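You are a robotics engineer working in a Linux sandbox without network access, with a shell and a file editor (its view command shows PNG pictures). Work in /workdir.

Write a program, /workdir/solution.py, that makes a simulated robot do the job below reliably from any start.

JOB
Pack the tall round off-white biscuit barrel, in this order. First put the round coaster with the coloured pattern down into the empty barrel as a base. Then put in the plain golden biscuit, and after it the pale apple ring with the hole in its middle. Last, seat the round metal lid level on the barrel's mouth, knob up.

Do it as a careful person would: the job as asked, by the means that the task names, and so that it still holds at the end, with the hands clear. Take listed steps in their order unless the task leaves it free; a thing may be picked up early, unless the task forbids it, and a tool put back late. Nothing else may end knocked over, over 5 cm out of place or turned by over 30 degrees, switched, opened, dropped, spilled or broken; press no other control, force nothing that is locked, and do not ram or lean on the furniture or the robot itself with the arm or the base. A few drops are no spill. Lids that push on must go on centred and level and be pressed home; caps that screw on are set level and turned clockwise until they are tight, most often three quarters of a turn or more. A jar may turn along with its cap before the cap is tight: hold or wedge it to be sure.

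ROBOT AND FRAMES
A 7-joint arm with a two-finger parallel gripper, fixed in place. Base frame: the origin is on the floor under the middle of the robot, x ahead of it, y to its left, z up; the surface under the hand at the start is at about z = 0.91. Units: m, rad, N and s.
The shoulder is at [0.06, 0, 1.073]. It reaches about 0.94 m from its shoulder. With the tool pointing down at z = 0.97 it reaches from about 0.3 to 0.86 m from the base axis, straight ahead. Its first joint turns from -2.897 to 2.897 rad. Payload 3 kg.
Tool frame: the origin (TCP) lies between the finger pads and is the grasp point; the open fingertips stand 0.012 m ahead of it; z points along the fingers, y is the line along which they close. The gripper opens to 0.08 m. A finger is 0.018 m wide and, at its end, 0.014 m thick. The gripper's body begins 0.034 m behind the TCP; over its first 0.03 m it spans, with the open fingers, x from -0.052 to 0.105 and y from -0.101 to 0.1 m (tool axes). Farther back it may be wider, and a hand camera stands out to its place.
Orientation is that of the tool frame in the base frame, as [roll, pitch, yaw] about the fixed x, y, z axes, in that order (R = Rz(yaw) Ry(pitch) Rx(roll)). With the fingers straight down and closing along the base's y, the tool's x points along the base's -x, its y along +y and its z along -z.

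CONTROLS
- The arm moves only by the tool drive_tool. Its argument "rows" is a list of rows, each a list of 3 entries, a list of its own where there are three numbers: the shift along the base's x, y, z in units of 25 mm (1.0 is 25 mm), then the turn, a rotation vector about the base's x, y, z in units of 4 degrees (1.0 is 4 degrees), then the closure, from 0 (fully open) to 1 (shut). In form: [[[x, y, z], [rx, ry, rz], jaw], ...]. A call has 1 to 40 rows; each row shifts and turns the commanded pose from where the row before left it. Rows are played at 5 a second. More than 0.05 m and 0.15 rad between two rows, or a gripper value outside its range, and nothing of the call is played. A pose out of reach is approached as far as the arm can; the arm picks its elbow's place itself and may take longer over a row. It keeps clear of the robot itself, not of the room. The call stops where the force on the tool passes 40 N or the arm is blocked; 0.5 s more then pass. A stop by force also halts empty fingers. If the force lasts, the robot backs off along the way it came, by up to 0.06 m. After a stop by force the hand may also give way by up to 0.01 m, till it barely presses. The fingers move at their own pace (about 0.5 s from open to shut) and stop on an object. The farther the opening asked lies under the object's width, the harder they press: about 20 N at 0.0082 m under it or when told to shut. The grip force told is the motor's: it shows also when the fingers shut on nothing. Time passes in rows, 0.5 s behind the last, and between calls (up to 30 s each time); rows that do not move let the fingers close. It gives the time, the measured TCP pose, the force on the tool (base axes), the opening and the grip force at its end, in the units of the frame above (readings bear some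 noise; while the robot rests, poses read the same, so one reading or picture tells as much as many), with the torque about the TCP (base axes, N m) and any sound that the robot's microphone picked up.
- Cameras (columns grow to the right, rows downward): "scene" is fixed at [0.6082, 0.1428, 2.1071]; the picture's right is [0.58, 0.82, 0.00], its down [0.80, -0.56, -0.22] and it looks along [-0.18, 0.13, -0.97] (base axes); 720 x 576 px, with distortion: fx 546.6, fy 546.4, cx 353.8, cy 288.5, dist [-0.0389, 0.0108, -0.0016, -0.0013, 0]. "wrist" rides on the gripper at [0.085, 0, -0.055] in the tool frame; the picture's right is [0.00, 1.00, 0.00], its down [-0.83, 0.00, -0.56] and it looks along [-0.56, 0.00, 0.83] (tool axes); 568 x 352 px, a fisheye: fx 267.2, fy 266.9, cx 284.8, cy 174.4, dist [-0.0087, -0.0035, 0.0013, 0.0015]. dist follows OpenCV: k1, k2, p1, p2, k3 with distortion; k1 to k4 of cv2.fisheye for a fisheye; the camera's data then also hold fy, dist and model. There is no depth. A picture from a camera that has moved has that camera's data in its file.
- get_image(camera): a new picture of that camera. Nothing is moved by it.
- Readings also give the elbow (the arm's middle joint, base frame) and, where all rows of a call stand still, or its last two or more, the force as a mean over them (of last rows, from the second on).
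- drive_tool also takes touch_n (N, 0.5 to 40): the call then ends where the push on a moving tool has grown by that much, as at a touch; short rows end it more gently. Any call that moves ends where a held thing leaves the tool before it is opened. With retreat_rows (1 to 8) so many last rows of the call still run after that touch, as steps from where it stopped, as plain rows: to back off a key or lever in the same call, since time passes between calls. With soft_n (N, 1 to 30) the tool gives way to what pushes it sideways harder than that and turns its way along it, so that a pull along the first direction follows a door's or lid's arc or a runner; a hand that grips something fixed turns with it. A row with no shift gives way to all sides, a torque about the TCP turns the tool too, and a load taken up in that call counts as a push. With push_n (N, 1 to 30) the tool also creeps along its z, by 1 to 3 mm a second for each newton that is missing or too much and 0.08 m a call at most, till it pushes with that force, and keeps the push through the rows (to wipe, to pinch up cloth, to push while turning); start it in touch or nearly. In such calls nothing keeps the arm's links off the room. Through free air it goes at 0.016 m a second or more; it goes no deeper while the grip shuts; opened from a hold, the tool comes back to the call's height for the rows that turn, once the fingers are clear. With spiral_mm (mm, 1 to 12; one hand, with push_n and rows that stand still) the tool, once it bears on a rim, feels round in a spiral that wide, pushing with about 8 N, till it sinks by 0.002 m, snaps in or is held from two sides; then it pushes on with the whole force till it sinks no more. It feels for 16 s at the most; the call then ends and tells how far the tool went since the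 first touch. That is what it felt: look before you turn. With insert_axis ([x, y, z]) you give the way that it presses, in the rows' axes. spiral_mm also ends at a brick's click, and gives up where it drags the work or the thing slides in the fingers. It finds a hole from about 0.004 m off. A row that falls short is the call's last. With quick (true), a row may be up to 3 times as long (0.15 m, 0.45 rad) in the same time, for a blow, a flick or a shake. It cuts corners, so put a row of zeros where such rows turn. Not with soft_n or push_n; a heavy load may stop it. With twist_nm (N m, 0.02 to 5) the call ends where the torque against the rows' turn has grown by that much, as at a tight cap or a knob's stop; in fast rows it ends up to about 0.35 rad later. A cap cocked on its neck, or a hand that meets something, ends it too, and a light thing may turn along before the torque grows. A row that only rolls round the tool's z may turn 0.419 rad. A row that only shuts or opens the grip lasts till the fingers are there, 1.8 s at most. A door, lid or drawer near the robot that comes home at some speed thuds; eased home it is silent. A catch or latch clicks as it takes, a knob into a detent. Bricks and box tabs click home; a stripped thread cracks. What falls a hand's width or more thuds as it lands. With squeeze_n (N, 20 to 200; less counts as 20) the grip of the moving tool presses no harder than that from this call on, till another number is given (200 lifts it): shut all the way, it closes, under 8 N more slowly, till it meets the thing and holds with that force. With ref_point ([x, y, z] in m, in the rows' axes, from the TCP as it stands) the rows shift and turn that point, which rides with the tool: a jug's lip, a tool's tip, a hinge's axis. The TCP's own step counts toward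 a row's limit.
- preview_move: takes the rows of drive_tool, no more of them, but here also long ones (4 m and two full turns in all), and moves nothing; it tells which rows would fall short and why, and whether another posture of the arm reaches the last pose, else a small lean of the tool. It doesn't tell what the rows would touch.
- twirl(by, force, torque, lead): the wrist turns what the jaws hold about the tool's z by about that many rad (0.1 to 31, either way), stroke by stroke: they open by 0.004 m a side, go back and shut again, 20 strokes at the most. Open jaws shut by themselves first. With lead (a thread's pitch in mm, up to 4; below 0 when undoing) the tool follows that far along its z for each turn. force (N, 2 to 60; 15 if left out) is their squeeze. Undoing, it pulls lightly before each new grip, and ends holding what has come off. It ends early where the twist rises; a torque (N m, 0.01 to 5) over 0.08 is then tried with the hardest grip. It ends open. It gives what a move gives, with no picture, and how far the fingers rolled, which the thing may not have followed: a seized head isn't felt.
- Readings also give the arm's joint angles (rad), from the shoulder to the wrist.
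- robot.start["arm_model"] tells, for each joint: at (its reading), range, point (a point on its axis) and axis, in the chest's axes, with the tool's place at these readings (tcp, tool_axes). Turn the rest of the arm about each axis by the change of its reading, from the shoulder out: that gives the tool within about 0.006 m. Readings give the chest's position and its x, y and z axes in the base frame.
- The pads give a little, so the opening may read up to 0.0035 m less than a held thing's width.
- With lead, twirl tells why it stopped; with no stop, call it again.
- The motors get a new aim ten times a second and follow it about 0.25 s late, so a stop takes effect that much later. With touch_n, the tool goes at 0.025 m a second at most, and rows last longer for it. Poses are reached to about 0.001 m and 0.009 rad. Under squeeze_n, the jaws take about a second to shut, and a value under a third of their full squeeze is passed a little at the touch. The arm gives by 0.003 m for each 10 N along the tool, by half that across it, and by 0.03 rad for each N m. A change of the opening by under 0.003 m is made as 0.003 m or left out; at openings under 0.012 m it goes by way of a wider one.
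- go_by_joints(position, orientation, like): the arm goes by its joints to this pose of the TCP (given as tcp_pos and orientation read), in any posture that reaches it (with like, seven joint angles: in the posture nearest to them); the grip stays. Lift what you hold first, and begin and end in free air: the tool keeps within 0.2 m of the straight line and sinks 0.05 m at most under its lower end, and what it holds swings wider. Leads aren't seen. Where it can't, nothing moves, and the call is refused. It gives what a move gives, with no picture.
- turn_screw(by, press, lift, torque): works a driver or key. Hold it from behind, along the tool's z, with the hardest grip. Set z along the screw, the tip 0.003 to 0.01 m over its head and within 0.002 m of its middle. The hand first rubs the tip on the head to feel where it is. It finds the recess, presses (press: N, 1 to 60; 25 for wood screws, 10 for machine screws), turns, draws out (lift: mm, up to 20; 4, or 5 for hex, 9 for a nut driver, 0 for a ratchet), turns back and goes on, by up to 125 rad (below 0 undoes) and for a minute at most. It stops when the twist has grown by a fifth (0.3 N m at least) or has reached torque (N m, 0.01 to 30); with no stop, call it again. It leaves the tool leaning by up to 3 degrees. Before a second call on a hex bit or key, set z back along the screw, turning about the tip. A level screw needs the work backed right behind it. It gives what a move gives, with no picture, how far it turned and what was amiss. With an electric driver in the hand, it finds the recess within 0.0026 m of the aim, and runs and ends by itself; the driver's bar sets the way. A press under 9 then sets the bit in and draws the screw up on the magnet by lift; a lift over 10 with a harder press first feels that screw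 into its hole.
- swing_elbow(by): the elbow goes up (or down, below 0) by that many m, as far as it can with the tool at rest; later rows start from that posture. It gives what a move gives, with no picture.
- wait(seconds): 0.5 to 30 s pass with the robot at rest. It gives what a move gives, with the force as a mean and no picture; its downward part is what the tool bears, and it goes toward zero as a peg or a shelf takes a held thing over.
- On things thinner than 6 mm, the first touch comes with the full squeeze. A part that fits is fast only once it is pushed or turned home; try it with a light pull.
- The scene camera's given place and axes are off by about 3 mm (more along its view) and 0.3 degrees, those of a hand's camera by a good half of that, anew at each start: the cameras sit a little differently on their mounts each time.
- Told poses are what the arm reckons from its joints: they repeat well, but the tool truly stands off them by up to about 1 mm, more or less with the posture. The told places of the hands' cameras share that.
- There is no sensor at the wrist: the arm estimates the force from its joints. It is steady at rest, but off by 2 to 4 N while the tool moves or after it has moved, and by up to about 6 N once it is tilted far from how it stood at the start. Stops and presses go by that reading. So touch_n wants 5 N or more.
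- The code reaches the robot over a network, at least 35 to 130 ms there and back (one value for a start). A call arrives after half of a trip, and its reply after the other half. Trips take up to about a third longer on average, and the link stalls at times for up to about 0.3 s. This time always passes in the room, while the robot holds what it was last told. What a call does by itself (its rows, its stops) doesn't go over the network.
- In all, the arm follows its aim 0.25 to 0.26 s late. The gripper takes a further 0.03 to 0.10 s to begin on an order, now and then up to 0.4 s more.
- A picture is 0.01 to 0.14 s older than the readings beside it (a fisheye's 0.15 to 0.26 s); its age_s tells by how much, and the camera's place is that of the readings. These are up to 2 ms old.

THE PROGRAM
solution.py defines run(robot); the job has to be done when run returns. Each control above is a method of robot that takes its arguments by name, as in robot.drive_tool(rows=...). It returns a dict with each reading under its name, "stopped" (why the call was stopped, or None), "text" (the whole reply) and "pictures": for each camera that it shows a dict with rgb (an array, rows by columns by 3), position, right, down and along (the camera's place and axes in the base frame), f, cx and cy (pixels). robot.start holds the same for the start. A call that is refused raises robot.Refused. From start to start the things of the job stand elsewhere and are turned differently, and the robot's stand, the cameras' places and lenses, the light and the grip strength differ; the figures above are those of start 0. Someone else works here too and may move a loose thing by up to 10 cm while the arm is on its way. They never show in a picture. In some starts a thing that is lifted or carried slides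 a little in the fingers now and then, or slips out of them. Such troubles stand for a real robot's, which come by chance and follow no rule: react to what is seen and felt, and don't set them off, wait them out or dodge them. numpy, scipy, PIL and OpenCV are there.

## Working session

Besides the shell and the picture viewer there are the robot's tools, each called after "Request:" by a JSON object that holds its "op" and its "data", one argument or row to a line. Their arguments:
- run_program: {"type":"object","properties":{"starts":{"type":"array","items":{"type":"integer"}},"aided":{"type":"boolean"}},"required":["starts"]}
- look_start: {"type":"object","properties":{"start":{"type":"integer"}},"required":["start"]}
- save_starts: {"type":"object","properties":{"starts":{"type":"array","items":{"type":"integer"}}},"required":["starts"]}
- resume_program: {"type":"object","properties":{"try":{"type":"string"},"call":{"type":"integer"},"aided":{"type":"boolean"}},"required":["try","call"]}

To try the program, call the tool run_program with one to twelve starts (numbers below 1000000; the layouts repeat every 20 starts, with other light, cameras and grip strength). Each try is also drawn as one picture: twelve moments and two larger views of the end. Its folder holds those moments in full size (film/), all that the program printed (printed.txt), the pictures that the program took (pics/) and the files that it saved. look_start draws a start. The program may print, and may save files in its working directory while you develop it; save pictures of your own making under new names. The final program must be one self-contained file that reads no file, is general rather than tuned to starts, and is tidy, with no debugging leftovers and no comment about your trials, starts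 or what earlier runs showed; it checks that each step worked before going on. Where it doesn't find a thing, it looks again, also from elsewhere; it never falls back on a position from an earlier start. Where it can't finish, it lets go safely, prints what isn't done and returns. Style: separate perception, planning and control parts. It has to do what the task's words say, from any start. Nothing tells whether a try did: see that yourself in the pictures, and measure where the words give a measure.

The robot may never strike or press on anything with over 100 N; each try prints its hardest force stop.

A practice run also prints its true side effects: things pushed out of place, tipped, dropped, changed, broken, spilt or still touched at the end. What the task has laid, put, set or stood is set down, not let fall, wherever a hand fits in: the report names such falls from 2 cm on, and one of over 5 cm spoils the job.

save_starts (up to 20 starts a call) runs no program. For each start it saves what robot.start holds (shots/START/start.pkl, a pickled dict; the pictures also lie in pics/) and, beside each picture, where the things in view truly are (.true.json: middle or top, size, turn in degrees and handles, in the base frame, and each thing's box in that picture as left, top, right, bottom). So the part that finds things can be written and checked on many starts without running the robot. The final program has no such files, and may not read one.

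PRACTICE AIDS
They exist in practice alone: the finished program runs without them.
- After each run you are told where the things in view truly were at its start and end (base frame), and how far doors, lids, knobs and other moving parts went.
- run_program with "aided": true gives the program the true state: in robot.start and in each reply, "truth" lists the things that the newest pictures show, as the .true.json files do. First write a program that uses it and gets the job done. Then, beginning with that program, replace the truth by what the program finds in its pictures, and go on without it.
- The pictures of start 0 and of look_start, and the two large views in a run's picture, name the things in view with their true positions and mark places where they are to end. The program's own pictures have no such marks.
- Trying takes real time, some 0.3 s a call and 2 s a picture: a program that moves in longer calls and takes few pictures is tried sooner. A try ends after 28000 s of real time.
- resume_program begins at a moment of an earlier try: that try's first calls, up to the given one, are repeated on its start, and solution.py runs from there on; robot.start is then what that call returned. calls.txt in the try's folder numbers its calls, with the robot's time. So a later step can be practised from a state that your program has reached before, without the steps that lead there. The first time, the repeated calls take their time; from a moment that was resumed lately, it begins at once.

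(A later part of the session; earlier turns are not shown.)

View /tmp/m.png

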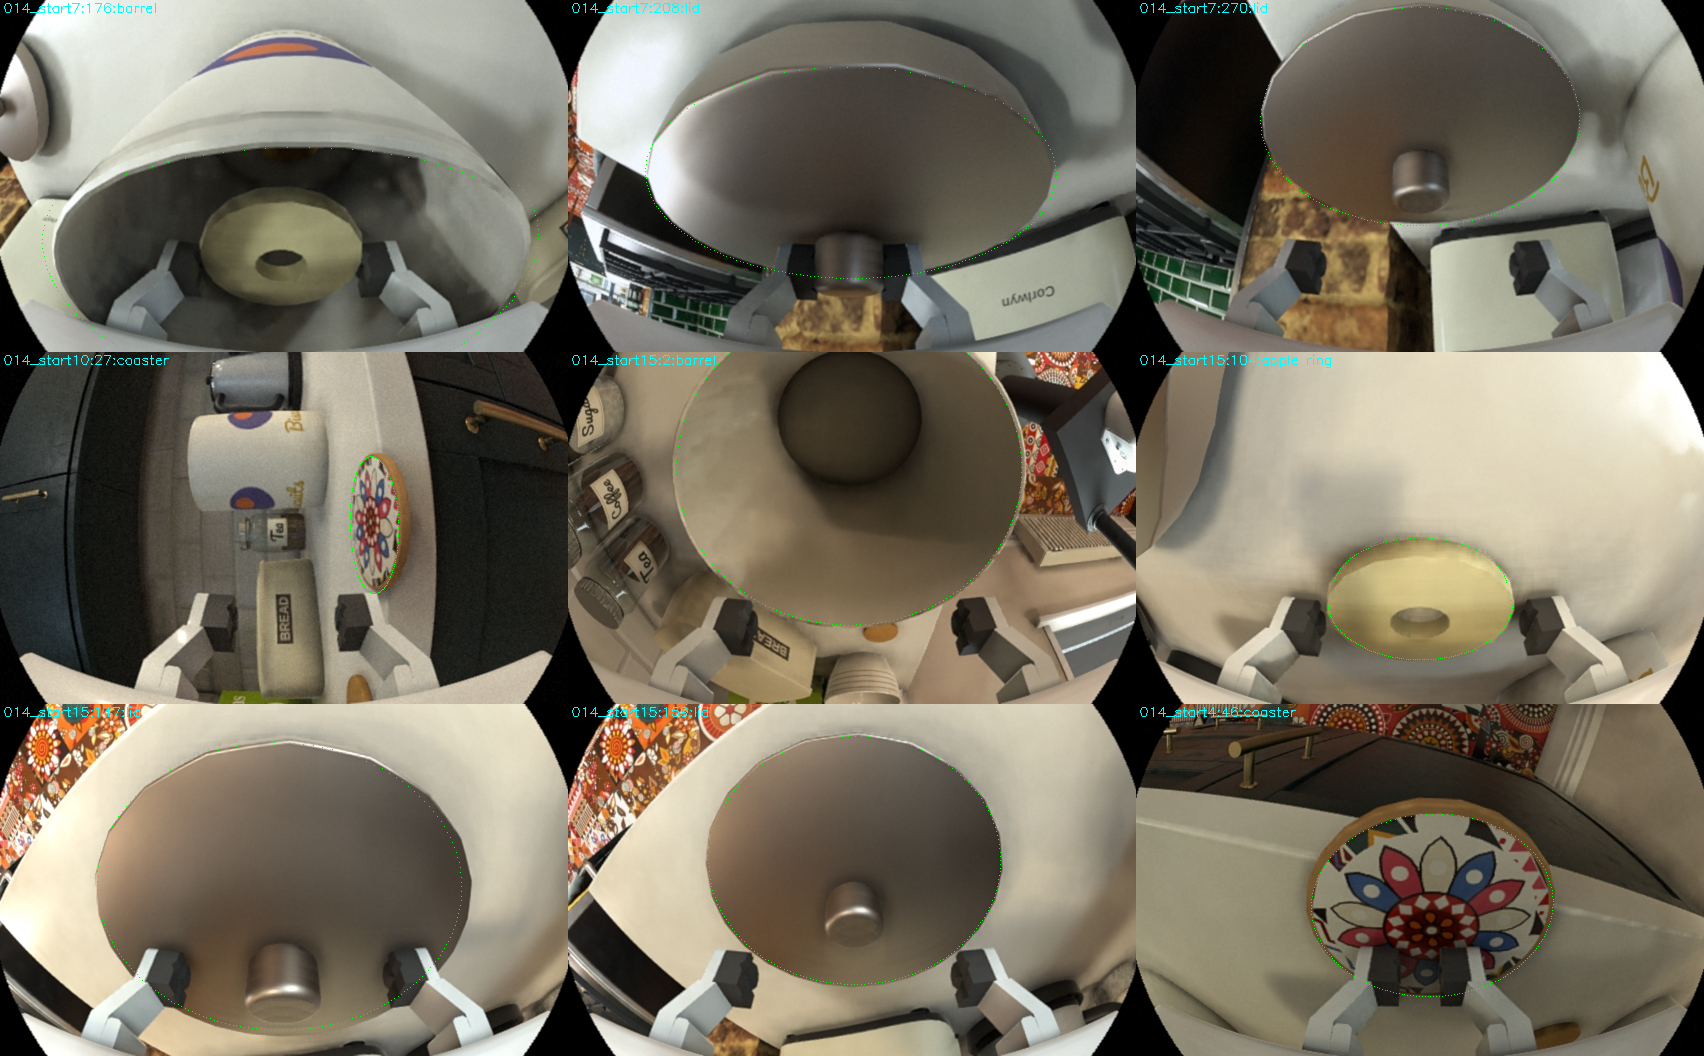

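```bash
cd /workdir && ls dev && cat dev/build.sh && cat dev/p0.py && cat dev/p1.py
```

```text
build.sh
cam.py
cup.py
d1.pkl
dbg.py
e1.py
e2.py
e3.py
e4.py
e5.py
e6.py
e7.py
edge0.py
edges.pkl
k1.py
kin.py
l1.py
lg.sh
lib0.py
mont.py
p0.py
p1.py
p2.py
p3.py
p4.py
rp.py
show.sh
t0.py
t1.py
t2.py
t3.py
t4.py
t5.py
t6.py
t7.py
t8.py
#!/bin/bash
cd /workdir/dev
if [ "$1" = final ]; then cat p0.py p1.py p2.py p3.py p4.py > ../solution.py; else cat p0.py p1.py p2.py p3.py p4.py dbg.py > ../solution.py; fi
python3 -m py_compile ../solution.py && rm -rf ../__pycache__
"""Pack the biscuit barrel: coaster, biscuit, apple ring, then the lid.

The coaster is wider than the jaws, so it is drawn part way over the counter's
edge and pinched by its faces. The hand does not fit into the barrel, so each
thing is let go as deep inside the mouth as the fingers reach.

Parts: measures and poses, perception, planning, control, the job's steps.
All places are in the robot's base frame, in metres and radians.
"""
from dataclasses import dataclass, replace

import cv2
import numpy as np
from scipy import ndimage
from scipy.spatial import cKDTree
from scipy.spatial.transform import Rotation

# =============================================================================
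# Measures and poses
# =============================================================================

COUNTER_Z = 0.91
UP = np.array([0.0, 0.0, 1.0])


@dataclass(frozen=True)
class Shape:
    """An upright cylinder: its radius, and its side's span above its foot."""
    name: str
    radius: float
    low: float
    high: float


COASTER = Shape("coaster", 0.046, 0.0, 0.006)
BISCUIT = Shape("biscuit", 0.031, 0.0, 0.008)
RING = Shape("apple ring", 0.034, 0.0, 0.008)
LID = Shape("lid", 0.0765, 0.008, 0.026)
BARREL = Shape("barrel", 0.074, 0.0, 0.18)
THINGS = (BARREL, LID, COASTER, BISCUIT, RING)

RING_HOLE = 0.009
KNOB = Shape("knob", 0.013, LID.high, 0.048)
BARREL_WALL = 0.003
BARREL_FLOOR_Z = COUNTER_Z + 0.004
RIM_Z = COUNTER_Z + BARREL.high
SEATED_TOP_Z = RIM_Z + LID.high - LID.low

JAW_SPAN = 0.08
FINGERTIP = 0.012
FINGERS_DOWN = np.diag([-1.0, 1.0, -1.0])


def bearing(angle):
    """Level unit vector(s) at the given angle(s) from the base's x."""
    angle = np.asarray(angle, float)
    return np.stack([np.cos(angle), np.sin(angle), np.zeros_like(angle)], -1)


def angle_of(vector):
    return float(np.arctan2(vector[1], vector[0]))


def at_height(point, z):
    return np.array([point[0], point[1], z])


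def gap(a, b):
    """Level distance between two points."""
    return float(np.hypot(a[0] - b[0], a[1] - b[1]))


def unit(vector):
    return vector / np.linalg.norm(vector)


def turn(rotvec):
    return Rotation.from_rotvec(rotvec).as_matrix()


@dataclass(frozen=True)
class Pose:
    """A pose of the hand.

    With no lean the fingers point down and the hand camera looks along
    `heading`. `lean` is a level vector: the fingers swing towards it by its
    length. The heading is kept unwrapped, so blends respect the wrist's range.
    """
    point: np.ndarray
    heading: float
    lean: np.ndarray

    @property
    def axes(self):
        return turn(np.cross(self.lean, UP)) @ turn(self.heading * UP) @ FINGERS_DOWN

    @classmethod
    def from_axes(cls, point, axes):
        z = axes[:, 2]
        sideways = np.hypot(z[0], z[1])
        lean = at_height(z, 0.0) * np.arctan2(sideways, -z[2]) / max(sideways, 1e-9)
        upright = turn(np.cross(lean, UP)).T @ axes
        return cls(np.array(point, float), wrist_heading(angle_of(-upright[:, 0]), point), lean)

    def at(self, point):
        return replace(self, point=np.array(point, float))

    def shifted(self, offset):
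        return self.at(self.point + offset)

    def raised(self, z):
        return self.at(at_height(self.point, z))

    def blend(self, other, share):
        return Pose(self.point + share * (other.point - self.point),
                    self.heading + share * (other.heading - self.heading),
                    self.lean + share * (other.lean - self.lean))

    def carry(self, local):
        """Base-frame places of points given in the tool frame."""
        return np.asarray(local) @ self.axes.T + self.point

    def local(self, points):
        return (np.asarray(points) - self.point) @ self.axes


def wrist_heading(heading, point):
    """The heading, unwrapped into the one turn that the wrist's range lies in."""
    middle = angle_of(point) + np.pi / 4
    return middle + (heading - middle + np.pi) % (2 * np.pi) - np.pi


def box_corners(x, y, z):
    return np.array([[a, b, c] for a in x for b in y for c in z])


# =============================================================================
# Perception
# =============================================================================

CELL = 0.002


@dataclass(frozen=True)
class Edge:
    """The counter's front edge: a line `distance` from the base's axis."""
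    angle: float
    distance: float

    @property
    def inward(self):
        return bearing(self.angle)

    @property
    def left(self):
        return bearing(self.angle + np.pi / 2)

    def depth(self, points):
        return np.asarray(points) @ self.inward - self.distance

    def side(self, points):
        return np.asarray(points) @ self.left

    def point(self, depth, side, z=COUNTER_Z):
        depth, side = np.broadcast_arrays(depth, side)
        return ((self.distance + depth)[..., None] * self.inward
                + side[..., None] * self.left + z * UP)


class View:
    """One picture, read at places in the room.

    Colours are logarithmic (lightness, red-green, yellow-blue), so that
    differences do not depend on exposure or colour cast.
    """

    def __init__(self, picture):
        self.position = np.array(picture["position"], float)
        u, _, vt = np.linalg.svd([picture["right"], picture["down"], picture["along"]])
        self.axes = u @ vt
        self.focal = np.array([picture["f"], picture.get("fy", picture["f"])])
        self.middle = np.array([picture["cx"], picture["cy"]])
        self.lens = np.array(picture.get("dist", np.zeros(5)), float)
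        self.fisheye = picture.get("model") == "fisheye"
        rgb = cv2.GaussianBlur(np.asarray(picture["rgb"], np.float32), (0, 0), 0.7)
        r, g, b = np.moveaxis(np.log(rgb + 8), -1, 0)
        self.colours = np.dstack([(r + g + b) / 3, r - g, (r + g) / 2 - b])
        self.clear = np.ones(r.shape, np.uint8)
        if self.fisheye:
            rows, columns = np.indices(r.shape)
            self.clear[np.hypot(columns - self.middle[0], rows - self.middle[1])
                       > 0.49 * r.shape[1]] = 0

    def project(self, points):
        x, y, z = np.moveaxis((np.asarray(points) - self.position) @ self.axes.T, -1, 0)
        if self.fisheye:
            r = np.hypot(x, y) + 1e-12
            theta = np.minimum(np.arctan2(r, z), 1.5)
            scale = theta * np.polyval([*self.lens[::-1], 1], theta ** 2) / r
            plane = np.stack([x * scale, y * scale], -1)
        else:
            k1, k2, p1, p2, k3 = self.lens
            x, y = (np.clip(v / np.maximum(z, 1e-3), -1.5, 1.5) for v in (x, y))
            r2 = x * x + y * y
            scale = np.polyval([k3, k2, k1, 1], r2)
            plane = np.stack([x * scale + 2 * p1 * x * y + p2 * (r2 + 2 * x * x),
                              y * scale + p1 * (r2 + 2 * y * y) + 2 * p2 * x * y], -1)
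        return plane * self.focal + self.middle

    def read_pixels(self, pixels):
        """Colours at the pixels, and whether each is in clear view."""
        shape = pixels.shape[:-1]
        grid = pixels.reshape(shape[0], -1, 2).astype(np.float32)
        colours = cv2.remap(self.colours, grid, None, cv2.INTER_LINEAR,
                            borderMode=cv2.BORDER_REPLICATE)
        clear = cv2.remap(self.clear, grid, None, cv2.INTER_NEAREST)
        return colours.reshape(*shape, 3), clear.reshape(shape) > 0

    def read(self, points):
        return self.read_pixels(self.project(points))

    def hide(self, points, margin=3):
        """Leave out the part of the picture that a convex body covers."""
        hull = cv2.convexHull(np.round(self.project(points)).astype(np.int32))
        cv2.fillConvexPoly(self.clear, hull, 0)
        cv2.polylines(self.clear, [hull], True, 0, 2 * margin)

    def hide_hand(self, pose, width):
        for sign in (-1, 1):
            inner = width / 2
            tip = box_corners((-0.010, 0.010), (sign * inner, sign * (inner + 0.014)),
                              (-0.008, FINGERTIP))
            root = box_corners((-0.011, 0.011), (sign * (inner + 0.008), sign * (inner + 0.028)),
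                               (-0.040, -0.024))
            self.hide(pose.carry(np.vstack([tip, root])))
        for y in np.arange(-0.11, 0.11, 0.02):
            self.hide(pose.carry(box_corners((-0.03, 0.02), (y, y + 0.02), (-0.07, -0.034))))


def circle(centre, radius, count=72):
    """Points on level circles; `radius` may be an array, which adds a first axis."""
    spokes = bearing(np.arange(count) * 2 * np.pi / count)
    return np.asarray(centre) + np.asarray(radius)[..., None, None] * spokes


def colour_slopes(colours, blur=1.0):
    """Per cell of a map: size of the colour gradient and its doubled direction."""
    d0 = ndimage.gaussian_filter(colours, (blur, blur, 0), (1, 0, 0))
    d1 = ndimage.gaussian_filter(colours, (blur, blur, 0), (0, 1, 0))
    doubled = ((d0 + 1j * d1) ** 2).sum(-1)
    return np.sqrt(np.abs(doubled)), doubled / (np.abs(doubled) + 1e-12)


def find_edge(view):
    """The counter's front edge: plain and light beyond it, busy or dark before it."""
    step = 2 * CELL
    x, y = np.meshgrid(np.arange(-0.2, 1.1, step), np.arange(-1.0, 1.0, step), indexing="ij")
    colours, clear = view.read(np.dstack([x, y, np.full_like(x, COUNTER_Z)]))
    slope, _ = colour_slopes(colours)
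    smooth = clear & (slope < 0.03) & (np.hypot(x, y) < 1.0)
    if not smooth.any():
        return None
    plain = smooth & (colours[..., 0] > np.percentile(colours[smooth, 0], 85) - 0.6)
    maps = np.dstack([plain, clear & ~plain, clear * np.minimum(slope / 0.08, 1)]).astype(np.float32)
    distances, sides = np.arange(0.25, 0.85, step), np.arange(-0.5, 0.5, 2 * step)
    best, best_score = None, 0.15
    for angle in np.radians(np.arange(-80, 80, 0.5)):
        places = Edge(angle, 0.0).point(distances[:, None], sides)
        cells = ((places[..., 1::-1] - [y[0, 0], x[0, 0]]) / step).astype(np.float32)
        beyond, before, border = np.moveaxis(cv2.remap(maps, cells, None, cv2.INTER_LINEAR), -1, 0)
        score = (beyond[8:] * before[:-8] * border[4:-4]).mean(1)
        if score.max() > best_score:
            best, best_score = Edge(angle, distances[score.argmax() + 4]), score.max()
    return best and (fit_edge(view, best, 0.0, 0.4) or best)


def fit_outline(view, outline, values, reach, priors=None):
    """Move a modelled outline onto the colour steps in the picture.

    `outline(values)` gives its points and the direction across it at each;
    `reach` is how far off it may be. Returns the values, the share of the
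    visible outline that lies on a step, and the share that is visible.
    """
    values = start = np.array(values, float)
    stiffness = np.zeros(len(values)) if priors is None else 1 / np.array(priors) ** 2
    for span in (reach, reach / 2, 0.003, 0.002):
        points, across = outline(values)
        pixels = view.project(points)
        along = view.project(points + 1e-4 * np.cross(UP, across)) - pixels
        normals = along[:, ::-1] * [1, -1] / np.linalg.norm(along, axis=1, keepdims=True)
        per_metre = np.abs(((view.project(points + 1e-4 * across) - pixels) * normals).sum(1)) / 1e-4
        window = np.maximum(span * per_metre, 1.5)
        offsets = np.arange(-np.ceil(window.max()) - 3, np.ceil(window.max()) + 3.1, 0.5)
        colours, clear = view.read_pixels(pixels[:, None] + offsets[:, None] * normals[:, None])
        steps = np.linalg.norm(ndimage.gaussian_filter(colours, (0.7, 1.6, 0), (0, 1, 0)), axis=-1)
        clear = ndimage.minimum_filter1d(clear, 7, axis=1)
        seen = clear[:, len(offsets) // 2]
        merit = np.sqrt(steps) * clear * np.exp(-0.5 * (offsets / window[:, None]) ** 2)
        merit[:, 1:-1] *= (steps[:, 1:-1] >= steps[:, :-2]) & (steps[:, 1:-1] >= steps[:, 2:])
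        peak = merit[:, 1:-1].argmax(1) + 1
        before, top, after = (steps[np.arange(len(peak)), peak + k] for k in (-1, 0, 1))
        found = offsets[peak] + np.clip(0.25 * (after - before) / (2 * top - before - after + 1e-9), -0.5, 0.5)
        trust = seen * np.clip(top / 0.012 - 0.3, 0, 1)
        if (trust > 0).sum() < 12:
            return values, 0.0, seen.mean()
        slopes = np.stack([((view.project(outline(values + 1e-4 * nudge)[0]) - pixels) * normals).sum(1)
                           for nudge in np.eye(len(values))], 1) / 1e-4
        change = np.zeros(len(values))
        for scale in (1.0, 0.6, 0.4, 0.3, 0.3):
            weights = trust / (1 + ((found - slopes @ change) / np.maximum(scale * window, 0.6)) ** 2) ** 2
            normal = slopes.T @ (weights[:, None] * slopes) + np.diag(stiffness + 1.0)
            change = np.linalg.solve(normal, slopes.T @ (weights * found) + stiffness * (start - values))
        values = values + change
    on_step = np.abs(found - slopes @ change) < np.maximum(0.0012 * per_metre, 1.0)
    return values, float((trust * on_step).sum() / seen.sum()), float(seen.mean())


def fit_edge(view, edge, side, half_length):
    """The edge made exact round the given place along it, or None."""
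    sides = np.linspace(-half_length, half_length, 120)

    def outline(values):
        return (edge.point(values[0] + values[1] * sides, side + sides),
                np.tile(edge.inward, (len(sides), 1)))

    (shift, slant), support, seen = fit_outline(view, outline, [0.0, 0.0], 0.015)
    if support * seen < 0.3:
        return None
    angle = edge.angle - np.arctan(slant)
    return Edge(angle, float(edge.point(shift, side) @ bearing(angle)))


def silhouette(view, shape, foot, count=96):
    """The outline that a camera sees of a thing standing at `foot`."""
    spokes = circle(np.zeros(3), 1.0, count)
    facing = spokes @ (view.position - foot) > shape.radius
    radii, heights = np.full(count, shape.radius), np.full(count, shape.high)
    if shape is BARREL:
        radii[facing] -= BARREL_WALL
    elif shape in (BISCUIT, RING):  # of one colour, so that the side counts too
        heights[facing] = shape.low
    return radii[:, None] * spokes + heights[:, None] * UP, spokes


def fit_thing(view, shape, foot, reach=0.008):
    """The thing's foot made exact, with the outline's support and visible share."""
    points, spokes = silhouette(view, shape, foot)

    def outline(values):
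        return at_height(values, foot[2]) + points + values[2] * spokes, spokes

    values, support, seen = fit_outline(view, outline, [foot[0], foot[1], 0.0], reach,
                                        priors=[1.0, 1.0, 0.0003])
    return at_height(values, foot[2]), support, seen, values[2]


def round_places(view, shape, middle, edge, half_depth, half_side, count):
    """Feet at which an outline of the thing's size stands out most, best first."""
    pad = shape.radius + 0.01
    depths = edge.depth(middle) + np.arange(-half_depth - pad, half_depth + pad, CELL)
    sides = edge.side(middle) + np.arange(-half_side - pad, half_side + pad, CELL)
    places = edge.point(depths[:, None], sides, middle[2] + shape.high)
    colours, clear = view.read(places)
    slope, direction = colour_slopes(colours)
    field = direction * slope / (slope + 0.02) * ndimage.minimum_filter(clear, 5)
    span = np.arange(-int(pad / CELL), int(pad / CELL) + 1) * CELL
    offsets = span[:, None] + 1j * span
    band = np.exp(-0.5 * ((np.abs(offsets) - shape.radius) / CELL) ** 2)
    kernel = band * np.exp(2j * np.angle(offsets)) / band.sum()
    score = sum(cv2.filter2D(part(field).astype(np.float32), -1, part(kernel).astype(np.float32),
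                             borderType=cv2.BORDER_CONSTANT) for part in (np.real, np.imag))
    peaks = (score == ndimage.maximum_filter(score, 9)) & (score > 0.1) & (depths[:, None] > -0.01)
    order = np.argsort(-score[peaks])[:count]
    return [at_height(place, middle[2]) for place in places[peaks][order]]


def median_colour(view, points):
    colours, clear = view.read(points)
    return np.median(colours[clear], axis=0) if clear.sum() > 8 else np.full(3, np.nan)


def appearance(view, shape, foot, edge):
    """A thing's colour against the counter round it, and how varied it is."""
    top = foot + shape.high * UP
    around = circle(at_height(foot, COUNTER_Z), shape.radius + np.array([0.015, 0.025, 0.035]))
    counter = median_colour(view, around[edge.depth(around) > 0.005])
    if shape is BARREL:
        face = circle(at_height(foot, BARREL_FLOOR_Z), np.linspace(0.01, 0.066, 8)).reshape(-1, 3)
        share = (top[2] - BARREL_FLOOR_Z) / (view.position[2] - BARREL_FLOOR_Z)
        at_mouth = face + share * (view.position - face)
        face = face[np.linalg.norm(at_mouth - top, axis=1) < shape.radius - 0.008]
    else:
        face = circle(top, shape.radius * np.linspace(0.45, 0.85, 5)).reshape(-1, 3)
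    if len(face) < 20:
        return np.full(3, np.nan), np.nan, np.nan
    colours, clear = view.read(face)
    if clear.sum() < 20:
        return np.full(3, np.nan), np.nan, np.nan
    colour = np.median(colours[clear], axis=0)
    variety = np.median(np.linalg.norm(colours[clear] - colour, axis=1))
    core = median_colour(view, circle(top, np.array([0.002, 0.004]), 12))
    return colour - counter, variety, np.linalg.norm(core - colour)


def looks_like(shape, colour, variety, core):
    light, red, yellow = colour
    if shape is BARREL:
        return light < -0.5 and red < 0.15
    if shape is LID:
        return -1.3 < light < -0.12 and 0.0 < red < 0.25 and yellow < 0.38
    if shape is BISCUIT:
        return red > 0.15 and yellow > 0.4 and variety < 0.2
    if shape is RING:
        return abs(light) < 0.35 and red < 0.12 and 0.11 < yellow < 0.4 and variety < 0.15
    return variety > 0.12 and core > 0.3


def confirm_thing(view, shape, foot, reach=0.008):
    """The exact foot of a thing that is expected at `foot`, or None."""
    foot, support, seen, _ = fit_thing(view, shape, foot, reach)
    return foot if support > 0.55 and seen > 0.4 else None


def find_thing(view, shape, edge, near=None):
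    """The thing's foot, round the given place or anywhere on the counter, or None."""
    if near is None:
        places = round_places(view, shape, edge.point(0.17, 0.0), edge, 0.2, 0.75, 12)
    else:
        places = round_places(view, shape, near, edge, 0.13, 0.13, 5)
    best, best_support = None, 0.42
    for place in places:
        foot, support, seen, _ = fit_thing(view, shape, place)
        if support <= best_support or seen < 0.6:
            continue
        if (shape is BARREL and near is not None and support > 0.6
                or looks_like(shape, *appearance(view, shape, foot, edge))):
            best, best_support = foot, support
    return best


class LidGauge:
    """Measures the lid's top face in space: its middle and its normal.

    One picture of the lid lying level at a known place takes out the camera's errors.
    """

    def __init__(self, view, pose, top):
        self.held = np.array([pose.local(top), UP @ pose.axes])
        self.bias = np.zeros((2, 3))
        fit = self.measure(view, pose)
        if fit is not None:
            self.bias = (fit - [top, UP]) @ pose.axes
            self.held -= self.bias

    def measure(self, view, pose, guess=None):
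        """The lid near the guess, or near where it last was in the hand; or None."""
        offset = np.array([pose.point, np.zeros(3)])
        top, normal = self.held @ pose.axes.T + offset if guess is None else guess
        spokes = circle(np.zeros(3), 1.0, 120)

        def tilt(values):
            return turn([values[3] / LID.radius, values[4] / LID.radius, 0.0])

        def outline(values):
            across = spokes @ tilt(values).T
            return values[:3] + LID.radius * across, across

        values = [*top, *(LID.radius * np.cross(UP, normal)[:2])]
        for reach in (0.012, 0.004):
            values, support, seen = fit_outline(view, outline, values, reach, priors=[0.01] * 5)
        if support < 0.5 or seen < 0.4:
            return None
        fit = np.array([values[:3], tilt(values) @ UP]) - self.bias @ pose.axes.T
        self.held = (fit - offset) @ pose.axes
        return fit


def is_seated(lid):
    top, normal = lid
    return abs(top[2] - SEATED_TOP_Z) < 0.003 and gap(normal, UP) < np.radians(1.5)


def body_points(shape, foot):
    return np.vstack([circle(foot + z * UP, shape.radius, 24) for z in (0.0, shape.high)])


def find_clutter(view, edge, middle, places):
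    """Spots round `middle` at which something other than the job's things may stand.

    Bodies have sharp outlines; the counter and the shadows on it have none.
    """
    clear = view.clear.copy()
    for shape, foot in places.items():
        view.hide(body_points(shape, foot + 0.002 * UP), margin=6)
    sharp = colour_slopes(view.colours, 1.2)[0] - colour_slopes(view.colours, 3.0)[0] > 0.008
    sharp &= ndimage.minimum_filter(view.clear, 5) > 0
    view.clear = clear
    labels, _ = ndimage.label(sharp, np.ones((3, 3)))
    sharp &= np.bincount(labels.ravel())[labels] >= 25
    span = np.arange(-0.25, 0.25, CELL)
    spots = edge.point(edge.depth(middle) + span[:, None], edge.side(middle) + span, COUNTER_Z + 0.03)
    marked = cv2.remap(sharp.astype(np.uint8), view.project(spots).astype(np.float32), None, cv2.INTER_NEAREST)
    return spots[(marked > 0) & (edge.depth(spots) > 0.03)][:, :2]


def barrel_floor(view, barrel):
    """Colours of the barrel's floor on a grid, and which of them are in view."""
    span = np.arange(-0.064, 0.065, CELL)
    x, y = np.meshgrid(span, span)
    colours, clear = view.read(at_height(barrel, BARREL_FLOOR_Z + 0.01) + np.dstack([x, y, 0 * x]))
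    return ndimage.gaussian_filter(colours, (1, 1, 0)), clear & (np.hypot(x, y) < span[-1])


def changed_area(before, after):
    """The area of the barrel's floor that looks different in the two readings."""
    seen = before[1] & after[1]
    if not seen.any():
        return 0.0
    change = (after[0] - before[0])[seen]
    change -= np.median(change, axis=0)
    return float((np.linalg.norm(change, axis=1) > 0.15).sum()) * CELL ** 2
```

```bash
cd /workdir && cat dev/p2.py && cat dev/p3.py
```

```text
# =============================================================================
# Planning
# =============================================================================

CLEAR_Z = RIM_Z + 0.015
TRAVEL_Z = RIM_Z + 0.035
LOOK_Z = RIM_Z + 0.14
CLUTTER_Z = COUNTER_Z + 0.12
MARGIN = 0.025

# A wall cupboard overhangs the counter: depth and height from which it and
# its handles are in the wrist's way.
OVERHEAD = ((0.25, 1.40), (0.215, 1.455))

SHOULDER = np.array([0.06, 0.0, 1.073])
ARM_REACH = 0.68
WRIST_BACK, WRIST_OFFSET, WRIST_RADIUS = 0.207, 0.088, 0.05
WRIST_TOP = circle([0.0, 0.0, -0.287], 0.047, 12)
BODY_BACK = 0.034

PERCH_DEPTH = 0.013     # the coaster's middle behind the edge, for the pinch
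PINCH_TILT = 0.05
CARRY_LEAN, DROP_LEAN = 0.44, 0.26


def lattice(*spans):
    lines = [np.linspace(low, high, int((high - low) / 0.02) + 2) for low, high in spans]
    return np.stack(np.meshgrid(*lines), -1).reshape(-1, 3)


HAND_BODY = np.vstack([lattice((-0.035, 0.035), (-0.101, 0.101), (-0.145, -BODY_BACK)),
                       lattice((-0.052, 0.105), (-0.04, 0.04), (-0.11, -BODY_BACK))])


def wrist_joint(pose):
    """Place and axis of the joint that pitches the hand."""
    along = pose.axes[:, 2]
    behind = pose.point - WRIST_BACK * along
    axis = unit(np.cross(at_height(behind - SHOULDER, 0.0), along))
    return behind - WRIST_OFFSET * np.cross(along, axis), axis


def overreach(pose):
    return float(np.linalg.norm(wrist_joint(pose)[0] - SHOULDER)) - ARM_REACH


def arm_balls(pose):
    """Middles and radii of balls that cover the hand's body and the wrist."""
    joint, axis = wrist_joint(pose)
    wrist = np.vstack([pose.carry([[0, 0, -back] for back in (0.15, 0.18, 0.21)]),
                       joint + np.outer([0.0, 0.04, 0.08], axis)])
    return (np.vstack([pose.carry(HAND_BODY), wrist]),
            np.r_[np.zeros(len(HAND_BODY)), np.full(len(wrist), WRIST_RADIUS)])


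def outside(a, b):
    """Signed distance to the corner region in which both a and b are negative."""
    return np.hypot(np.maximum(a, 0), np.maximum(b, 0)) + np.minimum(np.maximum(a, b), 0)


def shortfall(clearances, margin=MARGIN):
    """Cost of a clearance: 0 beyond the margin, 1 at a touch."""
    return max(0.0, 1 - float(np.min(clearances)) / margin) ** 2


class Room:
    """What has been seen of the counter and the things on it."""

    def __init__(self, edge):
        self.edge = edge
        self.places = {}
        self.clutter = np.zeros((0, 2))

    @property
    def clutter(self):
        return self._clutter

    @clutter.setter
    def clutter(self, spots):
        self._clutter = cKDTree(spots)

    def headroom(self, pose):
        top = pose.carry(WRIST_TOP)
        return min(outside(depth - self.edge.depth(top), z - top[:, 2]).min() for depth, z in OVERHEAD)

    def ducked(self, pose):
        """The pose, leaning just enough to keep the wrist clear of the cupboard."""
        for extra in np.arange(0.0, 0.7, 0.02):
            leaning = replace(pose, lean=pose.lean + extra * self.edge.inward)
            if self.headroom(leaning) > 0:
                break
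        return leaning

    def crowding(self, points, radii, besides, margin=MARGIN):
        """Cost of balls coming near the clutter or any thing but `besides`."""
        height = points[:, 2]
        distances = np.minimum(self.clutter.query(points[:, :2])[0], 1.0)
        cost = 0.5 * shortfall(outside(distances, height - CLUTTER_Z) - radii, margin)
        for shape, foot in self.places.items():
            if shape is not besides:
                off = np.linalg.norm(points[:, :2] - foot[:2], axis=1)
                for part in (shape, KNOB) if shape is LID else (shape,):
                    clearances = outside(off - part.radius, height - foot[2] - part.high) - radii
                    cost += (2 if shape is BARREL else 0.5) * shortfall(clearances, margin)
        return cost

    def cost(self, pose, opening, shape):
        """How awkward the pose is for working on the given thing."""
        points, radii = arm_balls(pose)
        fingers = pose.carry([[0, sign * (opening / 2 + 0.007), 0.003] for sign in (-1, 1)])
        return (self.crowding(points, radii, shape)
                + self.crowding(fingers, 0.011, shape, 0.008)
                + shortfall(outside(-self.edge.depth(points), points[:, 2] - COUNTER_Z) - radii, 0.015)
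                + 2 * shortfall(self.headroom(pose), 0.01)
                + 2 * shortfall(-overreach(pose) + 0.02, 0.02)
                + 0.05 * (pose.heading - angle_of(pose.point)) ** 2
                + 3 * pose.lean @ pose.lean)


def upright_poses(point, lean):
    """Poses at the point for all headings, each leaning along its own heading."""
    headings = angle_of(point) + np.radians(np.arange(-100, 181, 10))
    return [Pose(point, heading, lean * bearing(heading)) for heading in headings]


def tips_on(point, lean):
    """The tool's place at which the fingertips rest on the given point."""
    return point + (FINGERTIP * np.cos(lean) + 0.009 * abs(np.sin(lean))) * UP


def lean_of(pose):
    return float(pose.lean @ bearing(pose.heading))


def plan_look(room, place, slant=0.0):
    """A pose from which the hand camera overlooks the place."""
    heading = room.edge.angle + slant
    point = at_height(place, LOOK_Z) - 0.02 * bearing(heading)
    point -= max(room.edge.depth(point) - 0.15, 0.0) * room.edge.inward
    pose = Pose(point, wrist_heading(heading, point), np.zeros(3))
    return within_reach(pose)


def within_reach(pose):
    while overreach(pose) > 0:
        pose = pose.shifted(-0.01 * unit(at_height(pose.point - SHOULDER, 0.0)))
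    return pose


def plan_survey(room):
    """Poses before the counter from which the hand camera sees all of it."""
    edge = room.edge
    for side in (0.0, -0.35, 0.3):
        point = edge.point(-0.06, side, LOOK_Z + 0.04)
        yield within_reach(Pose(point, wrist_heading(edge.angle, point), np.zeros(3)))


def plan_grip(room, shape):
    """The pose at which the open fingers stand on the counter round a flat thing."""
    poses = [pose for lean in np.arange(-0.1, 0.31, 0.05)
             for pose in upright_poses(tips_on(room.places[shape], lean), lean)]
    return min(poses, key=lambda pose: room.cost(pose, JAW_SPAN, shape))


def plan_pinch(room, coaster, slant):
    """The pose that takes the overhanging coaster by its faces, fingers level."""
    along = bearing(room.edge.angle - slant)
    heading = wrist_heading(room.edge.angle + np.pi / 2 - slant, coaster)
    pose = Pose(coaster + 0.007 * UP, heading, (np.pi / 2 - PINCH_TILT) * along)
    return pose.shifted(-0.036 * along + 0.010 * pose.axes[:, 0])


def pinch_slant(room, coaster):
    """The fingers come from the left, the more so the nearer the robot's body is."""
    return float(np.interp(room.edge.side(coaster), [0.04, 0.14], np.radians([50, 35])))


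def plan_drag(room, opening):
    """The pose that presses on the coaster, and the way from there to the edge."""
    edge, coaster = room.edge, room.places[COASTER]

    def perch_cost(perch):
        track = np.linspace(coaster, perch, 12) + 0.003 * UP
        flat = sum(shortfall(np.linalg.norm(track - foot, axis=1) - COASTER.radius - shape.radius, 0.015)
                   for shape, foot in room.places.items() if shape is not COASTER)
        hand = arm_balls(plan_pinch(room, perch, pinch_slant(room, perch)))
        return (flat + room.crowding(track + 0.01 * UP, COASTER.radius, COASTER, 0.015)
                + room.crowding(*hand, COASTER) + gap(perch, coaster) + 3 * max(0.12 - edge.side(perch), 0))

    perches = edge.point(PERCH_DEPTH, edge.side(coaster) + np.arange(-0.1, 0.21, 0.01))
    way = min(perches, key=perch_cost) - coaster
    spot = coaster + 0.016 * edge.inward + COASTER.high * UP
    poses = [pose for lean in (0.0, 0.1, 0.2) for pose in upright_poses(tips_on(spot, lean), lean)]
    return min(poses, key=lambda pose: sum(room.cost(pose.shifted(share * way), opening, COASTER)
                                           for share in (0.0, 0.5, 1.0))), way


def plan_drop(room, shape, lean):
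    """The pose over the barrel's mouth, and the deepest one inside it.

    The coaster hangs edge down with a lean, so that it falls over onto its back.
    The other things are let go level, at the lean that they were gripped with.
    """
    edge, barrel = room.edge, room.places[BARREL]
    if shape is COASTER:
        heading = wrist_heading(edge.angle + np.pi / 2, barrel)
        middle = barrel - 0.010 * edge.left
        over = Pose(at_height(middle, RIM_Z + 0.098), heading, CARRY_LEAN * edge.inward)
        inside = Pose(middle + 0.008 * edge.inward, heading, DROP_LEAN * edge.inward)
        rise = (BARREL.radius + 0.008) * np.tan(DROP_LEAN)
    else:
        heading = wrist_heading(edge.angle, barrel)
        over = inside = Pose(at_height(barrel, TRAVEL_Z), heading, lean * edge.inward)
        rise = BARREL.radius * np.tan(abs(lean))
    return room.ducked(over), inside.raised(RIM_Z - BODY_BACK + 0.004 + rise)


def plan_view_inside(room):
    """The pose from which the hand camera sees the barrel's whole floor."""
    point = at_height(room.places[BARREL], TRAVEL_Z) + 0.04 * room.edge.left
    return room.ducked(Pose(point, wrist_heading(room.edge.angle + np.pi / 2, point), np.zeros(3)))


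def plan_lid(room, leans=np.arange(0.0, 0.46, 0.05)):
    """The pose at the lid's knob and the pose over the barrel, with one lean for both."""
    def cost(pose):
        return room.cost(pose, JAW_SPAN, LID)

    tops = room.places[LID] + LID.high * UP, at_height(room.places[BARREL], RIM_Z + LID.high + 0.026)
    plans = [[min(upright_poses(tips_on(top, lean), lean), key=cost) for top in tops] for lean in leans]
    return min(plans, key=lambda plan: sum(map(cost, plan)))


def plan_seat(pose, lid, middle):
    """The pose in which the held lid lies level on the rim round `middle`."""
    top, normal = lid
    levelling = turn(np.cross(normal, UP))
    return Pose.from_axes(at_height(middle, SEATED_TOP_Z) - levelling @ (top - pose.point), levelling @ pose.axes)


# =============================================================================
# Control
# =============================================================================

ROW_SHIFT, ROW_TURN, MOST_ROWS = 0.025, np.radians(4), 40
FAST, SLOW, CREEP = 0.035, 0.008, 0.002     # metres per row


class Setback(Exception):
    """A step did not go as planned; it may be tried again."""


class Arm:
    """The arm and gripper, and the thing that they hold."""

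    def __init__(self, robot):
        self.robot = robot
        self.jaw = 0.0
        self.load = None
        self._note(robot.start)

    def _note(self, reply):
        self.pose = Pose.from_axes(reply["tcp_pos"], Rotation.from_euler("xyz", reply["orientation"]).as_matrix())
        self.width = reply["width"]
        return reply["stopped"]

    def _drive(self, rows, **options):
        for first in range(0, len(rows), MOST_ROWS):
            try:
                stopped = self._note(self.robot.drive_tool(rows=rows[first:first + MOST_ROWS], **options))
            except self.robot.Refused as refusal:
                raise Setback(f"a move was refused ({refusal})") from refusal
            if stopped:
                return stopped
        return None

    def _rows(self, goal, pace):
        swing = abs(goal.heading - self.pose.heading) + np.linalg.norm(goal.lean - self.pose.lean)
        count = int(max(np.linalg.norm(goal.point - self.pose.point) / pace, swing / 0.12)) + 1
        path = [self.pose.blend(goal, k / count) for k in range(count + 1)]
        return [[((b.point - a.point) / ROW_SHIFT).tolist(),
                 (Rotation.from_matrix(b.axes @ a.axes.T).as_rotvec() / ROW_TURN).tolist(), self.jaw]
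                for a, b in zip(path, path[1:])]

    def move(self, goal, pace=FAST, **options):
        stopped = self._drive(self._rows(goal, pace), **options)
        self.check_load()
        if stopped:
            raise Setback(f"the arm {stopped}")

    def feel(self, goal, force, pace=CREEP):
        """Go towards the goal until the hand meets something; tell whether it did."""
        stopped = self._drive(self._rows(goal, pace), touch_n=force)
        self.check_load()
        return stopped is not None

    def open(self, opening=JAW_SPAN):
        self.load = None
        self.jaw = float(np.clip(1 - opening / JAW_SPAN, 0.0, 1.0))
        self._drive([[[0, 0, 0], [0, 0, 0], self.jaw]] * 3)

    def grip(self, shape, foot, width, squeeze):
        """Close on the thing and check that the jaws stop at about the given width."""
        self.jaw = 1.0
        self._drive([[[0, 0, 0], [0, 0, 0], self.jaw]] * 5, squeeze_n=squeeze)
        if not max(width - 0.008, 0.002) < self.width < width + 0.005:
            raise Setback(f"the jaws closed to {1000 * self.width:.0f} mm on the {shape.name}")
        self.load = Load(shape, self.pose, self.width, self.pose.local(body_points(shape, foot)))

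    def check_load(self):
        if self.load and self.width < 0.5 * self.load.width:
            name = self.load.shape.name
            self.open()
            raise Setback(f"the {name} slipped out of the fingers")

    def look(self, camera="wrist"):
        view = View(self.robot.get_image(camera=camera)["pictures"][camera])
        if camera == "wrist":
            view.hide_hand(self.pose, self.width)
            if self.load and self.load.shape is not LID:
                view.hide(self.pose.carry(self.load.points))
        return view


@dataclass(frozen=True)
class Load:
    """A held thing: the pose and opening at the grip, and its body in the tool frame."""
    shape: Shape
    taken_at: Pose
    width: float
    points: np.ndarray
```

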